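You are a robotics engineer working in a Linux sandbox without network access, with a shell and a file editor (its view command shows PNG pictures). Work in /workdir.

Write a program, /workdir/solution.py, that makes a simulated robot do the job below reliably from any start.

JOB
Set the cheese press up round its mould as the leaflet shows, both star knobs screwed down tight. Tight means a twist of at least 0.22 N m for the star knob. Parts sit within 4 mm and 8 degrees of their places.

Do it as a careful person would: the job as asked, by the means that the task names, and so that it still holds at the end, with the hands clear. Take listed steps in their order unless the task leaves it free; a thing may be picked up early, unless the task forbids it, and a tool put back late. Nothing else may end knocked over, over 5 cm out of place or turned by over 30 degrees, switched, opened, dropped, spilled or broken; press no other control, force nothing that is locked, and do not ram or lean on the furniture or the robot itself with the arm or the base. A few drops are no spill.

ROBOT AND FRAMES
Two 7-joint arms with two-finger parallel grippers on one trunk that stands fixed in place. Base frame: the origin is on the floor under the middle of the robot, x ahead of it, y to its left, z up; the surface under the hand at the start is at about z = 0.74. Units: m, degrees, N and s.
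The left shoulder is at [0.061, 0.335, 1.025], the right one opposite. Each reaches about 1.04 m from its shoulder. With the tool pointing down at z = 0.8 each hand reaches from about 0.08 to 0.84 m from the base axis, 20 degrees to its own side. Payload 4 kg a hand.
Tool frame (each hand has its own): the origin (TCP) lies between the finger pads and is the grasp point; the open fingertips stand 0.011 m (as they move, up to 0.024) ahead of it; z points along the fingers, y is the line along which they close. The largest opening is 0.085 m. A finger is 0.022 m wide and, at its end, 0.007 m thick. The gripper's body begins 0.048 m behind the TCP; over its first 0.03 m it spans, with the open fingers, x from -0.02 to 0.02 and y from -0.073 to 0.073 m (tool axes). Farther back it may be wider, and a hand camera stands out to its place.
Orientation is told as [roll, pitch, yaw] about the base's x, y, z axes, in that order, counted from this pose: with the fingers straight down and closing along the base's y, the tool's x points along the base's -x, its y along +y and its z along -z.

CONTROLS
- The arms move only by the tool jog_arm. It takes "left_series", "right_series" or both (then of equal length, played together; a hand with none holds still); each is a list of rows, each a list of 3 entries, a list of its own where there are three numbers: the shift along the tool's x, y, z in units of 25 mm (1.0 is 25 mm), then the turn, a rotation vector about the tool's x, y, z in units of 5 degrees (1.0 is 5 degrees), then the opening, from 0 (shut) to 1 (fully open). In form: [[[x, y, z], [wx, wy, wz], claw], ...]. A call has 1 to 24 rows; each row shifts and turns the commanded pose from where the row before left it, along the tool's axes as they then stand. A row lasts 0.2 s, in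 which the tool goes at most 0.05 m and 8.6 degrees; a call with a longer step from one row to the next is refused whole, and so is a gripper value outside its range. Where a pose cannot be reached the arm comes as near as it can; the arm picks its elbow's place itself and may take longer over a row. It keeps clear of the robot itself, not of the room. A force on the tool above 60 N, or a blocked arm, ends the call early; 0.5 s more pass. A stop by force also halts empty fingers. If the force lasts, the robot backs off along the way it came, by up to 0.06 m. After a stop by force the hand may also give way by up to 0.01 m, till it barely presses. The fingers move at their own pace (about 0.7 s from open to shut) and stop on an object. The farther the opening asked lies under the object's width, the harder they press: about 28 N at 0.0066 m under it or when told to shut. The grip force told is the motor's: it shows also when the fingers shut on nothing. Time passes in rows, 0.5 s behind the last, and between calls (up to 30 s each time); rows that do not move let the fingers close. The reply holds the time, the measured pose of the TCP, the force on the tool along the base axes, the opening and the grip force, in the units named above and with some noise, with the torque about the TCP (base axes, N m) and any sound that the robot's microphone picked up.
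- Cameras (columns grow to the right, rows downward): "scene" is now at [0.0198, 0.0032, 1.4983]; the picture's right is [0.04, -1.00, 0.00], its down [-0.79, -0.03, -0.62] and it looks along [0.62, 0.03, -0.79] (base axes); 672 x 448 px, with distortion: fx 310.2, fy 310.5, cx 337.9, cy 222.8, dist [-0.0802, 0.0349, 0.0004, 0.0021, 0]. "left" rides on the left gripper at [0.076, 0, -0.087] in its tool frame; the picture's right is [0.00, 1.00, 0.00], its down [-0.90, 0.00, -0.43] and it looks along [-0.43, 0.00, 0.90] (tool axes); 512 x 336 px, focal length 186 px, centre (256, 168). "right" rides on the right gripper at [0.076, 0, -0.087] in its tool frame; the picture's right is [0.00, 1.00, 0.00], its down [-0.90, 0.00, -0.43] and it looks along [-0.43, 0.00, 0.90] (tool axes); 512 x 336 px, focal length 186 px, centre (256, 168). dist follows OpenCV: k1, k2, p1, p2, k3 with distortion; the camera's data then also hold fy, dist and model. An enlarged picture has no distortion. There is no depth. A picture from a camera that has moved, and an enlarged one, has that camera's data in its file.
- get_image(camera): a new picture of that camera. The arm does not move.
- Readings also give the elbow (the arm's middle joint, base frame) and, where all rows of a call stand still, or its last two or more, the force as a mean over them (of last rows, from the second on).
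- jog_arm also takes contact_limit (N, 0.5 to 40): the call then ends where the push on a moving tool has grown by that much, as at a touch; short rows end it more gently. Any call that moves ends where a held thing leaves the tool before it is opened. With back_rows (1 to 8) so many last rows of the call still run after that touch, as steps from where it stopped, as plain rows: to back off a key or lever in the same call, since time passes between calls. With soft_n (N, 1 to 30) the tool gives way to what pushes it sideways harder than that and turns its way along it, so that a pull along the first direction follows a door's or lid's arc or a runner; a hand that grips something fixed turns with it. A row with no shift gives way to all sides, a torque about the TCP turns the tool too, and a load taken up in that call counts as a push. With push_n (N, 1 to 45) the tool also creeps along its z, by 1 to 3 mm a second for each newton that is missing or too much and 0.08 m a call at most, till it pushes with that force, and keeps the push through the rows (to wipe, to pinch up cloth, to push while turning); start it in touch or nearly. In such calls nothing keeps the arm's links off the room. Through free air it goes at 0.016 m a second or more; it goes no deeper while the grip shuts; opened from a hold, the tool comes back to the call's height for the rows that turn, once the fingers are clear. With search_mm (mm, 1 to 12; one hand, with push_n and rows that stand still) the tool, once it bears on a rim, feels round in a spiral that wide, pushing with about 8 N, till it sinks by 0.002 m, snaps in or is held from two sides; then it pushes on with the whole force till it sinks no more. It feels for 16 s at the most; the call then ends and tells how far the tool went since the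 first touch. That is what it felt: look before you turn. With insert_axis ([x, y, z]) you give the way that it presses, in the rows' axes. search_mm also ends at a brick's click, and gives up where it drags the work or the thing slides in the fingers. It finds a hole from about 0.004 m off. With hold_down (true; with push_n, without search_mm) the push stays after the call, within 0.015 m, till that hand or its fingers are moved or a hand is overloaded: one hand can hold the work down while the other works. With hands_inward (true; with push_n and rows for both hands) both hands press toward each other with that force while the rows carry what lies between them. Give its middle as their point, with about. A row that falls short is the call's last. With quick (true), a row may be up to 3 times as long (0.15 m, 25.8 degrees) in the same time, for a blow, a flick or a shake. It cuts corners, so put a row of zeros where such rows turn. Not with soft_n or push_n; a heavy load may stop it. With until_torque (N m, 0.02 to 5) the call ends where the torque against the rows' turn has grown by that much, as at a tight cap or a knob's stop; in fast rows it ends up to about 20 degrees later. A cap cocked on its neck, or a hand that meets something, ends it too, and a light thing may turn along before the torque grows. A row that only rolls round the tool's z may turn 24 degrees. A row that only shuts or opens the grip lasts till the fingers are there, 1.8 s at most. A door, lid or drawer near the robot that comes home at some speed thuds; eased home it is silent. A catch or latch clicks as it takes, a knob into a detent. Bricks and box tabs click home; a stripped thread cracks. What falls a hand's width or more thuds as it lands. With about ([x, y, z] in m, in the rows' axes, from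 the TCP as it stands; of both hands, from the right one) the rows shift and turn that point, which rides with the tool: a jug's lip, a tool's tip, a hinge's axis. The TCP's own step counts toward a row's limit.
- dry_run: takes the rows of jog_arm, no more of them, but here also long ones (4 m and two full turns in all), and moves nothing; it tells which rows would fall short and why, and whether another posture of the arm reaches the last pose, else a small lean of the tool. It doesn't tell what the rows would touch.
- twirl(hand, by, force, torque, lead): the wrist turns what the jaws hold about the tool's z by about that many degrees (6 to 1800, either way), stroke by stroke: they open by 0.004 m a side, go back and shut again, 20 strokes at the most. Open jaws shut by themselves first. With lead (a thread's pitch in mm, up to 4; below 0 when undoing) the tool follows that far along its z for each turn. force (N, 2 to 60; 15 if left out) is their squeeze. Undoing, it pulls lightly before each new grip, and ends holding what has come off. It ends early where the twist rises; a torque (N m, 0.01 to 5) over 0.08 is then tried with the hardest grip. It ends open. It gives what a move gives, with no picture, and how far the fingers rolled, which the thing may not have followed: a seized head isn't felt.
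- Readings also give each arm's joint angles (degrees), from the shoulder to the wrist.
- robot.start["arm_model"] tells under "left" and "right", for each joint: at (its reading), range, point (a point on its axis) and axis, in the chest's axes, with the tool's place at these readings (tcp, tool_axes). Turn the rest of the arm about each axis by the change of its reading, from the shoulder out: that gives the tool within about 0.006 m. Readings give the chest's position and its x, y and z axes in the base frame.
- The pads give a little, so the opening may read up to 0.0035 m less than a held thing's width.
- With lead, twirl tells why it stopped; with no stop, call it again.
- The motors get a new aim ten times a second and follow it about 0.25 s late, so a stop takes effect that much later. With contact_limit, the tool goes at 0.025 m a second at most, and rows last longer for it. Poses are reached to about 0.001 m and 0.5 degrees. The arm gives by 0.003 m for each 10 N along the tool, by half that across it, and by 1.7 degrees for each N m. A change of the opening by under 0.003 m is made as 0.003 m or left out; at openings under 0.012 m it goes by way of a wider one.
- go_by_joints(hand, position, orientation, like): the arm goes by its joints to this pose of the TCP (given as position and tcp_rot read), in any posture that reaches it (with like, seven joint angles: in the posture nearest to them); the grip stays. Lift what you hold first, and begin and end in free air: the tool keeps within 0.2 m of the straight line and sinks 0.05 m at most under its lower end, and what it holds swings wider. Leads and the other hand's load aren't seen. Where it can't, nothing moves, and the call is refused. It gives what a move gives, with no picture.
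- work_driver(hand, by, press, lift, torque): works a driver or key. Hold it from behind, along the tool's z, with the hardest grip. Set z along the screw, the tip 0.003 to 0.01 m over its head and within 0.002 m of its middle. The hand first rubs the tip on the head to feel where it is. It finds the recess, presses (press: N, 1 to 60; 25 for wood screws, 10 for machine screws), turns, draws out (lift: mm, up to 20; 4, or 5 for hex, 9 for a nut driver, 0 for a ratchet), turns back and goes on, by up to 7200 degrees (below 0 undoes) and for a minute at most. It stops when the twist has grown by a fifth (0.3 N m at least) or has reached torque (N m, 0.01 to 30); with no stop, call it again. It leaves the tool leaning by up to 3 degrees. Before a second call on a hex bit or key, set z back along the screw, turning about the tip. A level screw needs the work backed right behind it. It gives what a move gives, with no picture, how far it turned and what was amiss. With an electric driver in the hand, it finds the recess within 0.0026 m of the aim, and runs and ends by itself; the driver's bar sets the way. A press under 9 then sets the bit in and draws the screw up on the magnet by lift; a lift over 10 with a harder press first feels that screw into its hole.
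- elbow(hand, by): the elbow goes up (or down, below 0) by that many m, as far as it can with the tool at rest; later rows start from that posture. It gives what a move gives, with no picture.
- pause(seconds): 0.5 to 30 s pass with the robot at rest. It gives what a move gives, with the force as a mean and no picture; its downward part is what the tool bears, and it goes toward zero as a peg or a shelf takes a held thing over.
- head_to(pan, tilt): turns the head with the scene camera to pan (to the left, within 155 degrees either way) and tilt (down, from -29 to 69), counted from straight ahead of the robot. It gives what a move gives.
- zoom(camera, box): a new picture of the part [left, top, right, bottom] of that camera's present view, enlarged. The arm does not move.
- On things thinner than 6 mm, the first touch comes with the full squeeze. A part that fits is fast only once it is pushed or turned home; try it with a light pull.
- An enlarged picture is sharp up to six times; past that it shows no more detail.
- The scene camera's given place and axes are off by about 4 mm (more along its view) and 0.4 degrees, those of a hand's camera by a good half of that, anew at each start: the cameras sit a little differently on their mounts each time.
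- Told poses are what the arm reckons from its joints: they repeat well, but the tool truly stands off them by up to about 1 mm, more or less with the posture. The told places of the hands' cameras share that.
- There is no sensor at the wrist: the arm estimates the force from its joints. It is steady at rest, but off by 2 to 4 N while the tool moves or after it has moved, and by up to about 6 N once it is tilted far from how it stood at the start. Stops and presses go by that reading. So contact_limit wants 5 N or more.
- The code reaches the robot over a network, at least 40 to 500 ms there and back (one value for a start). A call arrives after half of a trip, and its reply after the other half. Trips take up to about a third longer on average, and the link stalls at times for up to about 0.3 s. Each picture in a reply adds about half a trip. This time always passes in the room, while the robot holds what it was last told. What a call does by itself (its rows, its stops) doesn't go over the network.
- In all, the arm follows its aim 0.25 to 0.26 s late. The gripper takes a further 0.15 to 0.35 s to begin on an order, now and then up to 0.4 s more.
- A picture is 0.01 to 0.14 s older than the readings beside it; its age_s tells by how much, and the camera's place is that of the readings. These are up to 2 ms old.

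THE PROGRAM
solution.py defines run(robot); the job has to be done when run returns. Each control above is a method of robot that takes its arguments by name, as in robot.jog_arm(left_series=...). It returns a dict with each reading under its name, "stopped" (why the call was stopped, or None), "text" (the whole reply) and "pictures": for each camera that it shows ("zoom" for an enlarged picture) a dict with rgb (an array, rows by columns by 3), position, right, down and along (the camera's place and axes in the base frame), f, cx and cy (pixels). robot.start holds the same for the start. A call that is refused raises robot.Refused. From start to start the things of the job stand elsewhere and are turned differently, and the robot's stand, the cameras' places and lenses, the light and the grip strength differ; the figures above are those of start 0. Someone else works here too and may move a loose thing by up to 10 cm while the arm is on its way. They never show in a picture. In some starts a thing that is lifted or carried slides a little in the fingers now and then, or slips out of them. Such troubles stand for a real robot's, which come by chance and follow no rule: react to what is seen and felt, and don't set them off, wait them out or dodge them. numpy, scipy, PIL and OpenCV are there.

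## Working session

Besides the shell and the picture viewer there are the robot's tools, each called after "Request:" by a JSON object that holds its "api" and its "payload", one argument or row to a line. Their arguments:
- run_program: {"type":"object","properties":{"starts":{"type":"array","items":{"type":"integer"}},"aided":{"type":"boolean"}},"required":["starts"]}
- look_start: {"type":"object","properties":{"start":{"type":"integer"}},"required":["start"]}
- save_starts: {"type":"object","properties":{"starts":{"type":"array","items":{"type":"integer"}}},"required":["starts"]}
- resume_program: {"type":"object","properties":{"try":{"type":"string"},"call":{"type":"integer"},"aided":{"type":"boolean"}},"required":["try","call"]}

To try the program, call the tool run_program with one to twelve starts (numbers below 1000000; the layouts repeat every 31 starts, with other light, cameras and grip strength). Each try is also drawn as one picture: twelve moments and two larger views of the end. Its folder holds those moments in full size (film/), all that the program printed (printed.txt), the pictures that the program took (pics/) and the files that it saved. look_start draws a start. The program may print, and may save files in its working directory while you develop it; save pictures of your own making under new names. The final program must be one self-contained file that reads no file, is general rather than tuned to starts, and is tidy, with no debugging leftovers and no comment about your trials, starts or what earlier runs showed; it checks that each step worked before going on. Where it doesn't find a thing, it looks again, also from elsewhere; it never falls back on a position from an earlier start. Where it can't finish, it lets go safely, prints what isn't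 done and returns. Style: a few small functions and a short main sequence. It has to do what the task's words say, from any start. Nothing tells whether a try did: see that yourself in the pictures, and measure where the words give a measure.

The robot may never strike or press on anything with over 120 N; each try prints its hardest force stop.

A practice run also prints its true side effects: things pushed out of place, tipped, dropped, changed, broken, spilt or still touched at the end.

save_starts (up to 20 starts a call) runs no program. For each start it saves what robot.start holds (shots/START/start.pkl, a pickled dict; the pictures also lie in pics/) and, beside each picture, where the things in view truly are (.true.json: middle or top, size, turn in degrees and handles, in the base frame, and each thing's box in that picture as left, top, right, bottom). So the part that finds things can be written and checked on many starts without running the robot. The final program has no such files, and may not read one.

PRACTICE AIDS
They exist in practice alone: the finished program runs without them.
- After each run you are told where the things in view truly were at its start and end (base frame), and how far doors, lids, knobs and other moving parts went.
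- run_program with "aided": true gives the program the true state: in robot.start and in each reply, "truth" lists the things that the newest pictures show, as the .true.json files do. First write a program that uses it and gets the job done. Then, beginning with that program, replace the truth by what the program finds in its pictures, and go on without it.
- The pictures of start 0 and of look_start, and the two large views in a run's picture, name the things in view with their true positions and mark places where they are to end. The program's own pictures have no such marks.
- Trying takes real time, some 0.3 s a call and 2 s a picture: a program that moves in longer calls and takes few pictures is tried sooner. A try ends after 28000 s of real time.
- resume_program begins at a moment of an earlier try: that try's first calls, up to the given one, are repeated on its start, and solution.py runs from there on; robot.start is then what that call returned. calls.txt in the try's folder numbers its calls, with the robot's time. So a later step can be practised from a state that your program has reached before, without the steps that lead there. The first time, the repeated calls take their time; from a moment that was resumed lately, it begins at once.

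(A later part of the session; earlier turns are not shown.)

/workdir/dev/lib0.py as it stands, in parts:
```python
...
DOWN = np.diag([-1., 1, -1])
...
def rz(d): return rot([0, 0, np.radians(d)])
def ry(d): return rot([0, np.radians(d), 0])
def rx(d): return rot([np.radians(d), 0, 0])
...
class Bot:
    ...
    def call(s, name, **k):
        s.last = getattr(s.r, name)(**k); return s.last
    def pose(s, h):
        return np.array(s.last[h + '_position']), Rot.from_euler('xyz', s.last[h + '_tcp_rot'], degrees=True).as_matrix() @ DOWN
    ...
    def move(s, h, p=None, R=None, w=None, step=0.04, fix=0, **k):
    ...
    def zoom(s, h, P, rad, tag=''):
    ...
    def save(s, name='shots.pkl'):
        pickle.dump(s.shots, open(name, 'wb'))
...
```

Request:
{"api": "run_program", "payload": {
  "starts": [0],
  "aided": true
}}

```text
start 0: the program crashed; ended at 7 s after 5 calls; force stops 0; side effects: none; picture: runs/003_start0/film.png
truly, at the start (base frame, m): cheese press base middle [0.635, -0.01, 0.834], turned -90.0 degrees; whey tray middle [0.466, 0.377, 0.76], turned -50.0 degrees; filled cheese mould middle [0.68, -0.195, 0.775], turned -90.0 degrees; blue follower disc middle [0.698, -0.375, 0.766], turned -165.0 degrees; pusher block middle [0.777, 0.307, 0.757], turned -40.0 degrees; pale pressure bar middle [0.533, -0.01, 0.765], turned -90.0 degrees; red gauge pin middle [0.59, -0.2, 0.782], turned -90.0 degrees; spring cup middle [0.481, 0.211, 0.755], turned -147.0 degrees; steel spring middle [0.598, 0.289, 0.765], turned 6.0 degrees; spring cup middle [0.471, -0.164, 0.755], turned 101.0 degrees; steel spring middle [0.629, -0.386, 0.765], turned -93.0 degrees; dark top bar middle [0.43, -0.087, 0.752], turned -95.0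 degrees; star knob middle [0.575, 0.132, 0.759], turned 117.0 degrees; star knob middle [0.533, -0.411, 0.751], turned 110.0 degrees; grey parts board middle [0.595, -0.01, 0.752], turned -90.0 degrees; cheese press leaflet middle [0.871, -0.014, 0.873], turned -89.0 degrees
truly, at the end (base frame, m): cheese press base middle [0.635, -0.01, 0.834], turned -90.0 degrees; whey tray middle [0.466, 0.377, 0.76], turned -50.0 degrees; filled cheese mould middle [0.68, -0.195, 0.775], turned -90.0 degrees; blue follower disc middle [0.698, -0.375, 0.766], turned -165.0 degrees; pusher block middle [0.777, 0.307, 0.757], turned -40.0 degrees; pale pressure bar middle [0.533, -0.01, 0.765], turned -90.0 degrees; red gauge pin middle [0.59, -0.2, 0.782], turned -90.0 degrees; spring cup middle [0.481, 0.211, 0.755], turned -147.0 degrees; steel spring middle [0.598, 0.289, 0.765], turned 6.0 degrees; spring cup middle [0.471, -0.164, 0.755], turned 101.0 degrees; steel spring middle [0.629, -0.386, 0.765], turned -93.0 degrees; dark top bar middle [0.43, -0.087, 0.752], turned -95.0 degrees; star knob middle [0.575, 0.132, 0.759], turned 117.0 degrees; star knob middle [0.533, -0.411, 0.751], turned 110.0 degrees; grey parts board middle [0.595, -0.01, 0.752], turned -90.0 degrees
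<class 'list'> [{'name': 'cheese press base', 'centre': [0.635, -0.01, 0.834], 'size': [0.21, 0.124, 0.168], 'yaw': -90.0, 'tilt': 0, 'foot_top_z': [0.75, 0.918]}, {'name': 'whey tray', 'centre': [0.466, 0.377, 0.76], 'size': [0.104, 0.104, 0.02], 'yaw': -50.0, 'tilt': 0, 'foot_top_z': [0.75, 0.77]}, {'name': 'fil
tray [0.466 0.377 0.76 ]
tray -20 [0.508 0.377 0.862] (array([ 0.2,  1.3, -0.2]), array([-0.19,  0.1 , -0.03])) (array([0.2, 1.2, 0.8]), array([-0.19,  0.1 , -0.03])) [-21.6, 48.6, -31.2, 78.1, 21.6, 80.1, 167.8]
Traceback (most recent call last):
  File "solution.py", line 74, in run
    b.zoom(h, P, rad, f'{n}_{lean}')
    ~~~~~~^^^^^^^^^^^^^^^^^^^^^^^^^^
  File "solution.py", line 47, in zoom
    d = dict(r['pictures']['zoom']); d.update(tag=tag, cam=h, truth=r.get('truth'), poses={k: s.pose(k) for k in ('left', 'right')}, opening={k: r[k + '_opening'] for k in ('left', 'right')})
                                                                                              ~~~~~~^^^
  File "solution.py", line 15, in pose
    return np.array(s.last[h + '_position']), Rot.from_euler('xyz', s.last[h + '_tcp_rot'], degrees=True).as_matrix() @ DOWN
                    ~~~~~~^^^^^^^^^^^^^^^^^
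KeyError: 'left_position'
```

```bash
cd /workdir; sed -i 's/s.last = getattr(s.r, name)(\*\*k); return s.last/s.last = {**s.last, **getattr(s.r, name)(**k)}; return s.last/' dev/lib0.py; sed -i "/print(type(robot.start/d" dev/e1.py; cat dev/lib0.py dev/e1.py > solution.py
```

```text
(no output)
```

Request:
{"api": "run_program", "payload": {
  "starts": [0],
  "aided": true
}}

```text
start 0: the program ran to its end; ended at 105 s after 90 calls; force stops 2, the hardest at 134 N; side effects: none; picture: runs/004_start0/film.png
truly, at the start (base frame, m): cheese press base middle [0.635, -0.01, 0.834], turned -90.0 degrees; whey tray middle [0.466, 0.377, 0.76], turned -50.0 degrees; filled cheese mould middle [0.68, -0.195, 0.775], turned -90.0 degrees; blue follower disc middle [0.698, -0.375, 0.766], turned -165.0 degrees; pusher block middle [0.777, 0.307, 0.757], turned -40.0 degrees; pale pressure bar middle [0.533, -0.01, 0.765], turned -90.0 degrees; red gauge pin middle [0.59, -0.2, 0.782], turned -90.0 degrees; spring cup middle [0.481, 0.211, 0.755], turned -147.0 degrees; steel spring middle [0.598, 0.289, 0.765], turned 6.0 degrees; spring cup middle [0.471, -0.164, 0.755], turned 101.0 degrees; steel spring middle [0.629, -0.386, 0.765], turned -93.0 degrees; dark top bar middle [0.43, -0.087, 0.752], turned -95.0 degrees; star knob middle [0.575, 0.132, 0.759], turned 117.0 degrees; star knob middle [0.533, -0.411, 0.751], turned 110.0 degrees; grey parts board middle [0.595, -0.01, 0.752], turned -90.0 degrees; cheese press leaflet middle [0.871, -0.014, 0.873], turned -89.0 degrees
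truly, at the end (base frame, m): cheese press base middle [0.635, -0.011, 0.834], turned -90.0 degrees; whey tray middle [0.466, 0.377, 0.76], turned -50.0 degrees; filled cheese mould middle [0.68, -0.195, 0.775], turned -90.0 degrees; blue follower disc middle [0.698, -0.375, 0.766], turned -165.0 degrees; pusher block middle [0.777, 0.307, 0.757], turned -40.0 degrees; pale pressure bar middle [0.533, -0.01, 0.765], turned -90.0 degrees; red gauge pin middle [0.59, -0.2, 0.782], turned -90.0 degrees; spring cup middle [0.481, 0.211, 0.755], turned -147.0 degrees; steel spring middle [0.598, 0.289, 0.765], turned 6.0 degrees; spring cup middle [0.471, -0.164, 0.755], turned 101.0 degrees; steel spring middle [0.629, -0.386, 0.765], turned -93.0 degrees; dark top bar middle [0.43, -0.087, 0.752], turned -95.0 degrees; star knob middle [0.575, 0.132, 0.759], turned 117.0 degrees; star knob middle [0.533, -0.411, 0.751], turned 110.0 degrees
nt 4 at its end (1 is at the shoulder); short by 0.082 m and 0.0 degrees; no clear posture reaches the last pose from here; it does with the tool turned by [0.0, -30.0, 0.0] degrees about the base axes)', 'left hand would fall short': 'row 1 (row 1: joint 4 at its end (1 is at the shoulder); short by 0.082 m and 0.0 degrees; no clear posture reaches the last pose from here; it does with the tool turned by [0.0, -30.0, 0.0] degrees about the base axes)', 'truth': [{'name': 'cheese press base', 'centre': [0.635, -0.011, 0.834], 'size': [0.21, 0.124, 0.168], 'yaw': -90.0, 'tilt': 0, 'foot_top_z': [0.75, 0.918]}, {'name': 'whey tray', 'centre': [0.466, 0.377, 0.76], 'size': [0.104, 0.104, 0.02], 'yaw': -50.0, 'tilt': 0, 'foot_top_z': [0.75, 0.77]}, {'name': 'filled cheese mould', 'centre': [0.68, -0.195, 0.775], 'size': [0.07, 0.07, 0.05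], 'yaw': -90.0, 'tilt': 0, 'foot_top_z': [0.75, 0.8]}, {'name': 'blue follower disc', 'centre': [0.698, -0.375, 0.766], 'size': [0.062, 0.062, 0.032], 'yaw': -165.0, 'tilt': 0, 'foot_top_z': [0.75, 0.782]}, {'name': 'pusher block', 'centre': [0.777, 0.307, 0.757], 'size': [0.04, 0.04, 0.034], 'yaw': -40.0, 'tilt': 0, 'foot_top_z': [0.74, 0.774]}, {'name': 'pale pressure bar', 'centre': [0.533, -0.01, 0.765], 'size': [0.204, 0.028, 0.014], 'yaw': -90.0, 'tilt': 0, 'foot_top_z': [0.758, 0.772]}, {'name': 'red gauge pin', 'centre': [0.59, -0.2, 0.782], 'size': [0.008, 0.008, 0.064], 'yaw': -90.0, 'tilt': 0, 'foot_top_z': [0.75, 0.814]}, {'name': 'spring cup', 'centre': [0.481, 0.211, 0.755], 'size': [0.028, 0.028, 0.01], 'yaw': -147.0, 'tilt': 0, 'foot_top_z': [0.75, 0.76]}, {'name': 'steel spring', 'centre': [0.598, 0.289, 0.765], 'size': [0.022, 0.022, 0.03], 'yaw': 6.0, 'tilt': 0, 'foot_top_z': [0.75, 0.78]}, {'name': 'spring cup', 'centre': [0.471, -0.164, 0.755], 'size': [0.028, 0.028, 0.01], 'yaw': 101.0, 'tilt': 0, 'foot_top_z': [0.75, 0.76]}, {'name': 'steel spring', 'centre': [0.629, -0.386, 0.765], 'size': [0.022, 0.022, 0.03], 'yaw': -93.0, 'tilt': 0, 'foot_top_z': [0.75, 0.78]}, {'name': 'dark top bar', 'centre': [0.43, -0.087, 0.752], 'size': [0.204, 0.028, 0.012], 'yaw': -95.0, 'tilt': 16, 'foot_top_z': [0.74, 0.764]}, {'name': 'star knob', 'centre': [0.575, 0.132, 0.759], 'size': [0.034, 0.032, 0.019], 'yaw': 117.0, 'tilt': 0, 'foot_top_z': [0.75, 0.769]}, {'name': 'star knob', 'centre': [0.533, -0.411, 0.751], 'size': [0.034, 0.032, 0.019], 'yaw': 110.0, 'tilt': 13, 'foot_top_z': [0.737, 0.765]}], 'pictures': {}}
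```

```bash
cd /workdir; cut -c1-260 runs/004_start0/printed.txt; ls runs/004_start0; cat > dev/mont.py <<'EOF'
import sys,pickle,cv2,numpy as np
def mont(ims, out, cols=4, w=None, tags=None):
    w = w or ims[0].shape[1]; h = int(w*ims[0].shape[0]/ims[0].shape[1])
    M=np.zeros((h*((len(ims)+cols-1)//cols), w*cols,3),np.uint8)
    for i,im in enumerate(ims):
        t=cv2.resize(im,(w,h),interpolation=cv2.INTER_AREA if im.shape[1]>w else cv2.INTER_CUBIC)
        if tags: cv2.putText(t,str(tags[i]),(3,13),0,.45,(255,255,0),1)
        M[h*(i//cols):h*(i//cols+1),w*(i%cols):w*(i%cols+1)]=t
    cv2.imwrite(out,M[:,:,::-1])
if __name__=='__main__':
    S=pickle.load(open(sys.argv[1],'rb')); a,b=int(sys.argv[2]),int(sys.argv[3])
    mont([s['rgb'] for s in S[a:b]],'/tmp/m.png',int(sys.argv[4]),int(sys.argv[5]) if len(sys.argv)>5 else None,[s['tag'] for s in S[a:b]])
EOF
python3 dev/mont.py runs/004_start0/shots.pkl 0 12 3
```

```text
tray [0.466 0.377 0.76 ]
tray -20 [0.508 0.377 0.862] (array([ 0.2,  1.3, -0.2]), array([-0.19,  0.1 , -0.03])) (array([0.2, 1.2, 0.8]), array([-0.19,  0.1 , -0.03])) [-21.6, 48.6, -31.2, 78.1, 21.6, 80.1, 167.8]
tray 0 [0.477 0.377 0.852] (array([-0.2,  0. ,  0.1]), array([0.3, 0.1, 0.1])) (array([-0.1,  0.2, -0.4]), array([0.4, 0.2, 0.1])) [-31.2, 35.1, -36.6, 106.7, 28.1, 47.7, 159.9]
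tray 30 [0.43  0.377 0.845] (array([0.2, 0.5, 0.2]), array([-0.17, -0.3 ,  0.2 ])) (array([0.3, 0.2, 0.1]), array([-0.09, -0.2 ,  0.25])) [-63.1, 59.9, -88.0, 144.7, 106.7, 62.1, 87.1]
cup [0.481 0.211 0.755]
cup -20 [0.523 0.211 0.817] (array([ 0.5,  0.2, -0.8]), array([-0.09,  0.2 ,  0.13])) (array([ 0.5,  0.1, -0.4]), array([-0.19,  0.1 ,  0.07])) [-16.7, 71.0, -70.5, 73.3, 50.1, 90.8, 130.8]
cup 0 [0.506 0.211 0.809] (array([-0.1, -0.2,  0. ]), array([ 0.4, -0.2,  0. ])) (array([ 0. , -0.4, -0.4]), array([0.3, 0. , 0.1])) [-22.9, 62.0, -71.1, 100.2, 63.9, 68.8, 112.4]
cup 30 [0.476 0.211 0.814] (array([-0.6, -0.5,  0.3]), array([-0.26, -0.3 , -0.05])) (array([-0.4, -0.2,  0.1]), array([-0.17, -0.2 , -0.  ])) [-19.5, 53.6, -66.9, 134.8, 109.0, 61.5, 58.2]
spring [0.598 0.289 0.765]
spring -20 [0.64  0.289 0.827] (array([0.2, 0.6, 1. ]), array([ 0.09,  0.1 , -0.03])) (array([0.2, 0.7, 1.2]), array([ 0.09,  0.1 , -0.03])) [1.6, 66.0, -5.9, 38.7, 3.8, 95.6, 174.7]
spring 0 [0.623 0.289 0.819] (array([ 0. , -0.1, -0.1]), array([-0.1, -0.1,  0.1])) (array([ 0.1,  0.1, -0.6]), array([-0.1,  0.1,  0.1])) [-5.2, 48.8, -17.2, 77.8, 15.4, 55.8, 164.8]
spring 30 [0.593 0.289 0.824] (array([0.1, 0.3, 0.5]), array([ 0.09,  0.1 , -0.15])) (array([ 0.4, -0.3,  0. ]), array([ 0.17,  0.1 , -0.2 ])) [12.5, 34.3, 8.9, 118.6, 35.2, -2.9, 138.1]
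knob [0.575 0.132 0.759]
  stopped: stopped in row 4 (left hand): the force on the tool passed its limit at 85 N (the readings are from after the stop); the commanded pose is now the measured one
knob -20 [0.617 0.132 0.821] (array([ 5. , -1.6, 67.5]), array([-6.07, -2.9 , -1.7 ])) (array([ 3.8, -0.9, 67.7]), array([-4.6 , -2.28, -1.35])) [11.8, 61.6, -11.8, 37.1, 1.0, 97.5, 163.2]
  stopped: stopped in row 3 (left hand): the force on the tool passed its limit at 134 N (the readings are from after the stop); the commanded pose is now the measured one
knob 0 [0.6   0.132 0.813] (array([26. , -2.1, 69.9]), array([-6.81,  1.15,  0.97])) (array([26.4, -0.7, 70.3]), array([-5.71,  1.25,  0.96])) [6.3, 48.9, -21.1, 65.2, 10.8, 67.4, 154.4]
knob 30 [0.57  0.132 0.818] (array([-0.2, -0.4, -0.6]), array([-0.09,  0.  , -0.35])) (array([-0.4, -0.6, -0.9]), array([-0. , -0.1, -0.4])) [43.3, 38.0, 20.4, 114.5, 35.8, 3.2, 115.2]
pusher [0.777 0.307 0.757]
pusher 10 [0.782 0.307 0.832] (array([0.3, 0.3, 0.3]), array([ 0.39, -0.  , -0.13])) (array([0.3, 0.4, 0.3]), array([ 0.39, -0.  , -0.13])) [-2.3, 61.9, -13.0, 45.3, 13.7, 63.9, 172.2]
pusher 30 [0.772 0.307 0.816] (array([ 0.1, -0.5,  1.1]), array([-0.09,  0.  , -0.05])) (array([ 0.2, -0.7,  0.8]), array([0., 0., 0.])) [-4.8, 51.2, -12.8, 81.2, 30.3, 20.6, 153.4]
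mould [ 0.68  -0.195  0.775]
mould -20 [ 0.722 -0.195  0.877] (array([-61.5, -52.5,  87.8]), array([ 0.2 , -5.8 ,  0.04])) (array([-61.5, -52.5,  88.1]), array([ 0.2 , -5.8 ,  0.04])) [16.5, 64.7, 61.8, 23.2, -53.9, 117.2, -175.3]
mould 0 [ 0.691 -0.195  0.867] (array([-0.8,  0. ,  0.3]), array([-0.3,  0.1,  0.2])) (array([-0.7,  0.1,  0.4]), array([-0.3,  0.1,  0.2])) [33.5, 65.0, 65.2, 53.2, -55.2, 87.1, -166.6]
mould 30 [ 0.644 -0.195  0.86 ] (array([ 0.1, -0.2, -0. ]), array([ 0.17,  0.1 , -0.  ])) (array([ 0.8, -0.3, -0.3]), array([ 0.17,  0.2 , -0.  ])) [57.8, 54.6, 70.3, 105.1, -81.9, 42.6, -131.6]
follower [ 0.698 -0.375  0.766]
follower -20 [ 0.74  -0.375  0.828] (array([-25.4,  44.8, 130.8]), array([  0.07, -13.1 ,  -0.22])) (array([-25.4,  44.8, 130.7]), array([  0.07, -13.  ,  -0.22])) [5.6, 69.3, 85.2, 10.7, -80.7, 116.4, -174.2]
follower 0 [ 0.723 -0.375  0.82 ] (array([-0.6, -0.1, -0. ]), array([-0.1,  0.3,  0.2])) (array([-0.7,  0. ,  0.3]), array([-0.1,  0.3,  0.2])) [18.3, 79.2, 90.1, 49.5, -81.5, 97.2, -148.1]
follower 30 [ 0.693 -0.375  0.825] (array([0.6, 0.2, 0.4]), array([ 0.09, -0.2 , -0.05])) (array([ 0.3,  0.7, -0.5]), array([ 0.09, -0.2 , -0.25])) [36.7, 76.7, 89.3, 100.7, -104.9, 74.3, -111.9]
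pin [ 0.59  -0.2    0.782]
pin -20 [ 0.632 -0.2    0.884] (array([-0.7,  0. ,  0.1]), array([-0. ,  0.2,  0.3])) (array([-0.8,  0.2,  0.1]), array([-0. ,  0.1,  0.2])) [24.2, 69.2, 60.4, 34.1, -52.5, 112.0, -174.3]
pin 0 [ 0.601 -0.2    0.874] (array([ 0.5, -0.2, -0.1]), array([0.2, 0.1, 0.1])) (array([ 0.8, -0.1, -0.5]), array([0.1, 0.3, 0.1])) [45.1, 57.3, 68.6, 78.2, -52.9, 79.4, -156.8]
pin 30 [ 0.554 -0.2    0.867] (array([-0.6, -0.2,  0.3]), array([ 0.09, -0.4 , -0.35])) (array([-0.4, -0.1,  0.2]), array([ 0.09, -0.3 , -0.35])) [68.2, 47.3, 73.8, 121.8, -86.9, 36.8, -121.8]
{'stopped': None, 'text': 'left hand would fall short: row 1 (row 1: joint 4 at its end (1 is at the shoulder); short by 0.082 m and 0.0 degrees; no clear posture reaches the last pose from here; it does with the tool turned by [0.0, -30.0, 0.0] degrees about 
calls.txt
film
film.png
pics
printed.txt
shots.pkl
solution.py
```

View /tmp/m.png

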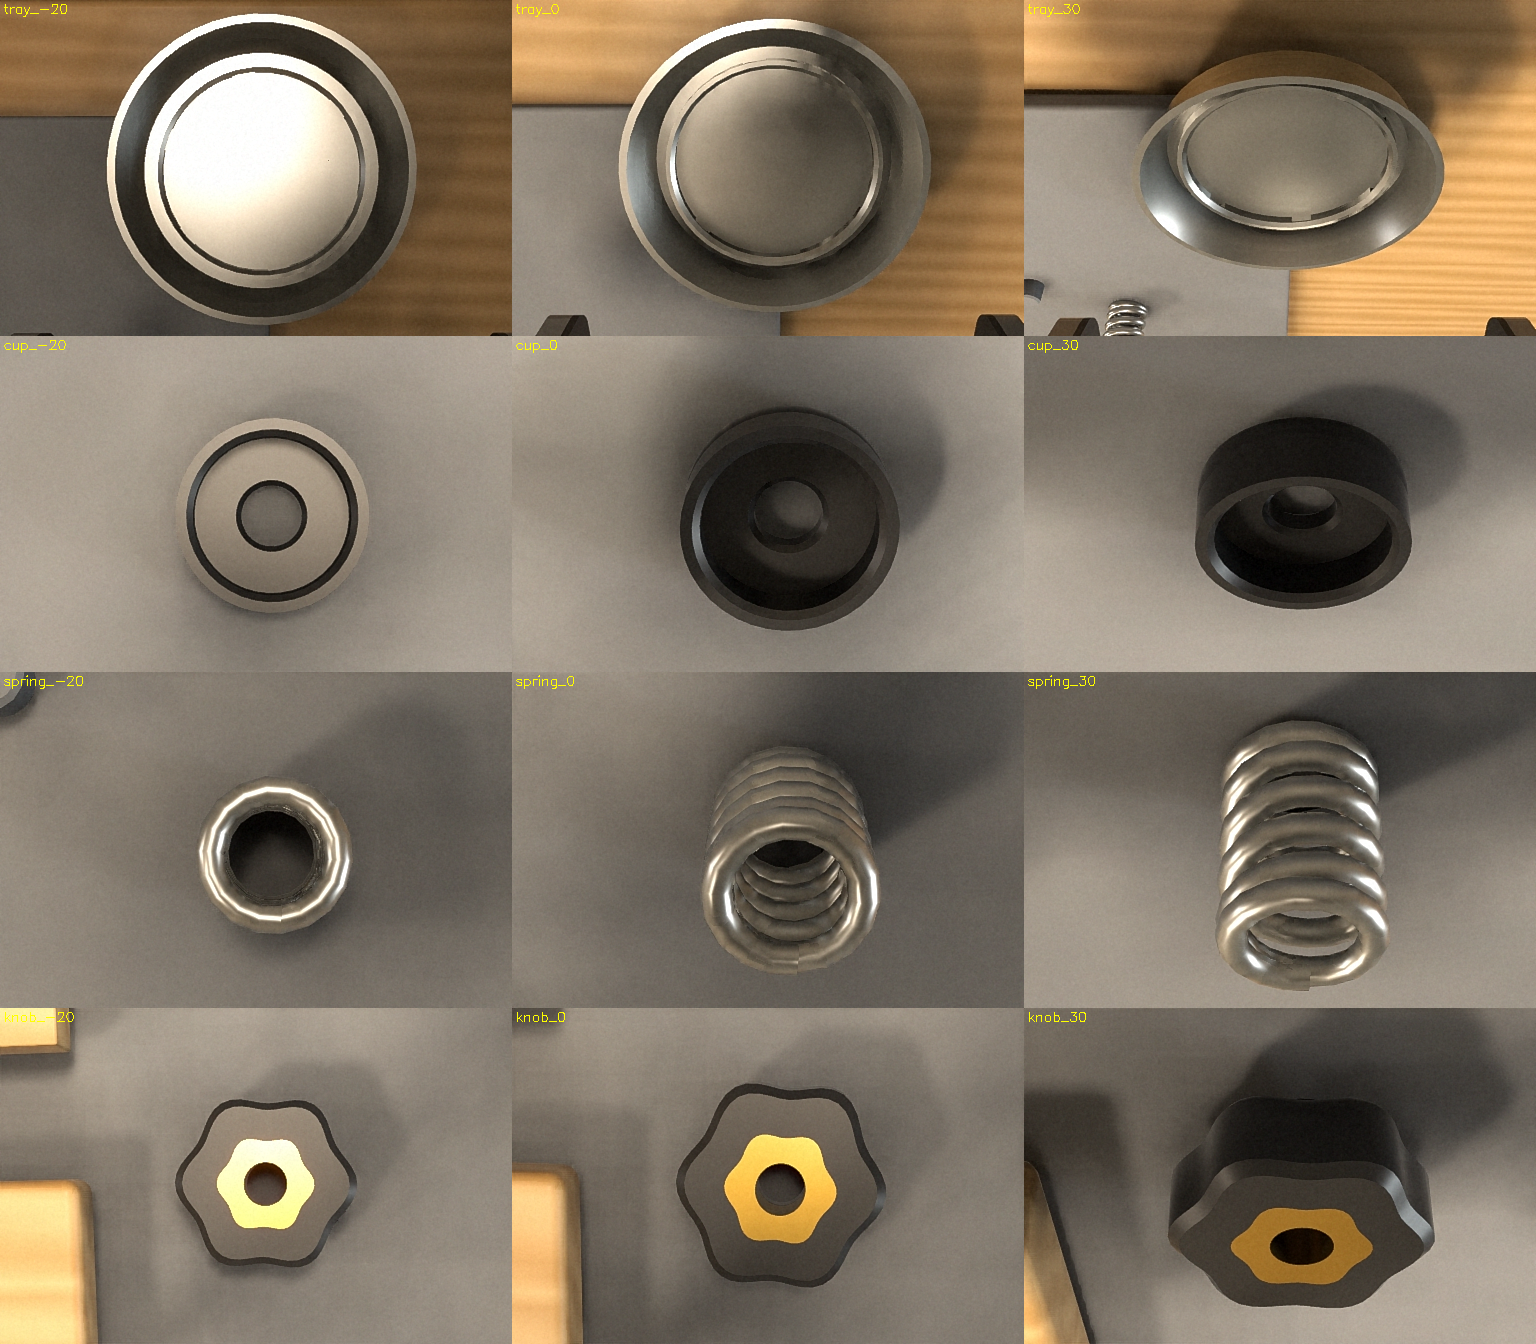

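```bash
cd /workdir; python3 - <<'EOF'
import sys; sys.path.insert(0,'dev')
from mont import *
S=pickle.load(open('runs/004_start0/shots.pkl','rb'))
S=[S[i] for i in (12,13,15,16,18,19,21,22)]
mont([s['rgb'] for s in S],'/tmp/m.png',3,None,[s['tag'] for s in S])
EOF
```

```text
(no output)
```

View /tmp/m.png

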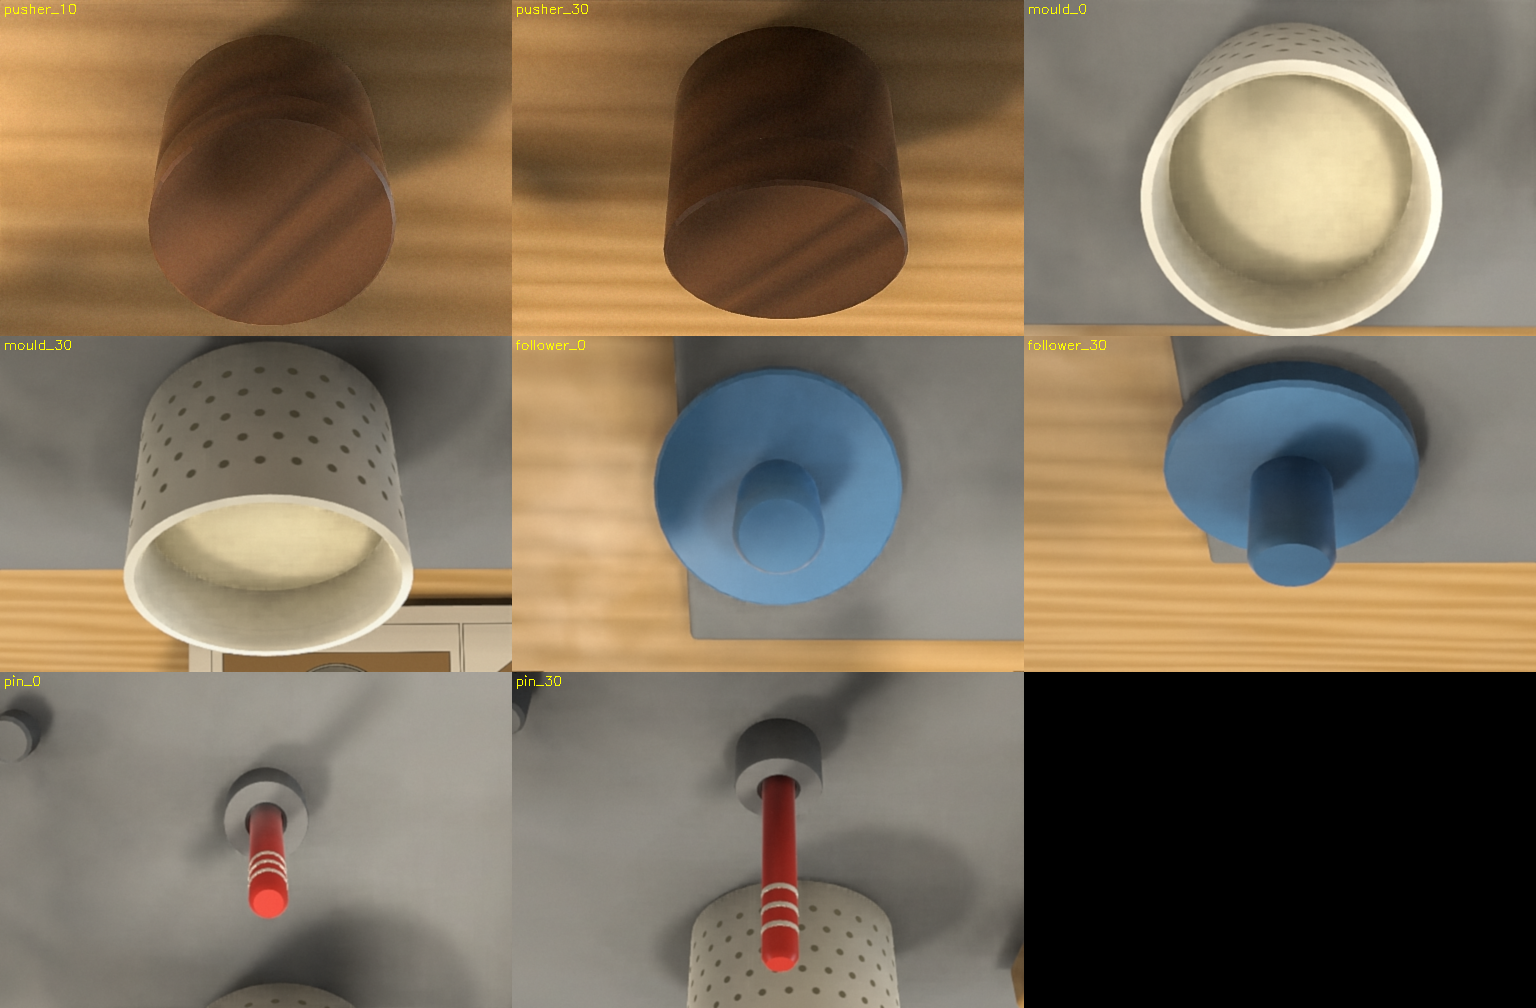

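```bash
cd /workdir; cat > dev/e2.py <<'EOF'
def run(robot):
    b = Bot(robot); b.scene = robot.start['pictures']['scene']
    h = 'left'
    B = np.array([.635, -.01, .77])
    for k, (p, R) in enumerate([([.66, -.01, .96], DOWN), ([.58, -.01, .95], ry(-20) @ DOWN), ([.45, -.01, .86], ry(-35) @ DOWN), ([.635, 0., .96], rz(90) @ DOWN)]):
        if k == 3: b.move(h, [.45, 0, .98], DOWN)
        b.move(h, p, R)
        b.zoom(h, B, .075, f'base{k}')
        b.zoom(h, [.635, .072, .905], .015, f'rodL{k}')
        b.zoom(h, [.635, -.092, .905], .015, f'rodR{k}')
    b.move(h, [.45, 0, .98], DOWN)
    for k, (p, R) in enumerate([([.50, -.01, .85], DOWN), ([.46, -.01, .84], ry(-25) @ DOWN)]):
        b.move(h, p, R)
        b.zoom(h, [.533, -.01, .772], .075, f'pale{k}')
        b.zoom(h, [.533, -.01, .772], .015, f'paleM{k}')
        b.zoom(h, [.533, .072, .772], .015, f'paleE{k}')
    b.move(h, [.45, -.087, .85], DOWN)
    b.zoom(h, [.43, -.087, .758], .075, 'dark')
    b.zoom(h, [.43, -.087, .758], .015, 'darkM')
    b.zoom(h, [.437, -.005, .758], .015, 'darkE')
    b.move(h, [.45, .1, 1.0], DOWN)
    for w in (.085, .028, 0):
        b.move(h, w=w)
        r = b.call('get_image', camera=h); d = dict(r['pictures'][h]); d.update(tag=f'fingers{w}', cam=h, poses={k: b.pose(k) for k in ('left', 'right')}, opening={k: r[k + '_opening'] for k in ('left', 'right')}); b.shots.append(d)
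    b.move(h, [.45, .25, .95], DOWN, w=.03)
    b.move('right', [.45, -.12, .93], rx(64) @ rz(-90) @ DOWN)
    b.zoom('right', [.45, .25, 1.07], .16, 'side')
    b.move(h, None, rz(90) @ DOWN)
    b.zoom('right', [.45, .25, 1.07], .16, 'front')
    b.zoom('right', [.45, .25, .98], .07, 'front')
    b.save()
EOF
cat dev/lib0.py dev/e2.py > solution.py
```

```text
(no output)
```

Request:
{"api": "run_program", "payload": {
  "starts": [0]
}}

```text
start 0: the program ran to its end; ended at 35 s after 43 calls; force stops 0; side effects: none; picture: runs/005_start0/film.png
truly, at the start (base frame, m): cheese press base middle [0.635, -0.01, 0.834], turned -90.0 degrees; whey tray middle [0.466, 0.377, 0.76], turned -50.0 degrees; filled cheese mould middle [0.68, -0.195, 0.775], turned -90.0 degrees; blue follower disc middle [0.698, -0.375, 0.766], turned -165.0 degrees; pusher block middle [0.777, 0.307, 0.757], turned -40.0 degrees; pale pressure bar middle [0.533, -0.01, 0.765], turned -90.0 degrees; red gauge pin middle [0.59, -0.2, 0.782], turned -90.0 degrees; spring cup middle [0.481, 0.211, 0.755], turned -147.0 degrees; steel spring middle [0.598, 0.289, 0.765], turned 6.0 degrees; spring cup middle [0.471, -0.164, 0.755], turned 101.0 degrees; steel spring middle [0.629, -0.386, 0.765], turned -93.0 degrees; dark top bar middle [0.43, -0.087, 0.752], turned -95.0 degrees; star knob middle [0.575, 0.132, 0.759], turned 117.0 degrees; star knob middle [0.533, -0.411, 0.751], turned 110.0 degrees; grey parts board middle [0.595, -0.01, 0.752], turned -90.0 degrees; cheese press leaflet middle [0.871, -0.014, 0.873], turned -89.0 degrees
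truly, at the end (base frame, m): cheese press base middle [0.635, -0.01, 0.834], turned -90.0 degrees; whey tray middle [0.466, 0.377, 0.76], turned -50.0 degrees; filled cheese mould middle [0.68, -0.195, 0.775], turned -90.0 degrees; blue follower disc middle [0.698, -0.375, 0.766], turned -165.0 degrees; pusher block middle [0.777, 0.307, 0.757], turned -40.0 degrees; pale pressure bar middle [0.533, -0.01, 0.765], turned -90.0 degrees; red gauge pin middle [0.59, -0.2, 0.782], turned -90.0 degrees; spring cup middle [0.481, 0.211, 0.755], turned -147.0 degrees; steel spring middle [0.598, 0.289, 0.765], turned 6.0 degrees; spring cup middle [0.471, -0.164, 0.755], turned 101.0 degrees; steel spring middle [0.629, -0.386, 0.765], turned -93.0 degrees; dark top bar middle [0.43, -0.087, 0.752], turned -95.0 degrees; star knob middle [0.575, 0.132, 0.759], turned 117.0 degrees; star knob middle [0.533, -0.411, 0.751], turned 110.0 degrees; grey parts board middle [0.595, -0.01, 0.752], turned -90.0 degrees
```

```bash
cd /workdir; python3 - <<'EOF'
import sys; sys.path.insert(0,'dev')
from mont import *
S=pickle.load(open('runs/005_start0/shots.pkl','rb'))
print([(i,s['tag']) for i,s in enumerate(S)])
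A=[S[i] for i in (0,1,3,4,6,7,9,10,11,12,13,14)]
mont([s['rgb'] for s in A],'/tmp/m.png',3,None,[s['tag'] for s in A])
A=[S[i] for i in (16,17,19,21,22,23,24,25,26)]
mont([s['rgb'] for s in A],'/tmp/m2.png',3,None,[s['tag'] for s in A])
EOF
```

```text
[(0, 'base0'), (1, 'rodL0'), (2, 'rodR0'), (3, 'base1'), (4, 'rodL1'), (5, 'rodR1'), (6, 'base2'), (7, 'rodL2'), (8, 'rodR2'), (9, 'base3'), (10, 'rodL3'), (11, 'rodR3'), (12, 'pale0'), (13, 'paleM0'), (14, 'paleE0'), (15, 'pale1'), (16, 'paleM1'), (17, 'paleE1'), (18, 'dark'), (19, 'darkM'), (20, 'darkE'), (21, 'fingers0.085'), (22, 'fingers0.028'), (23, 'fingers0'), (24, 'side'), (25, 'front'), (26, 'front')]
```

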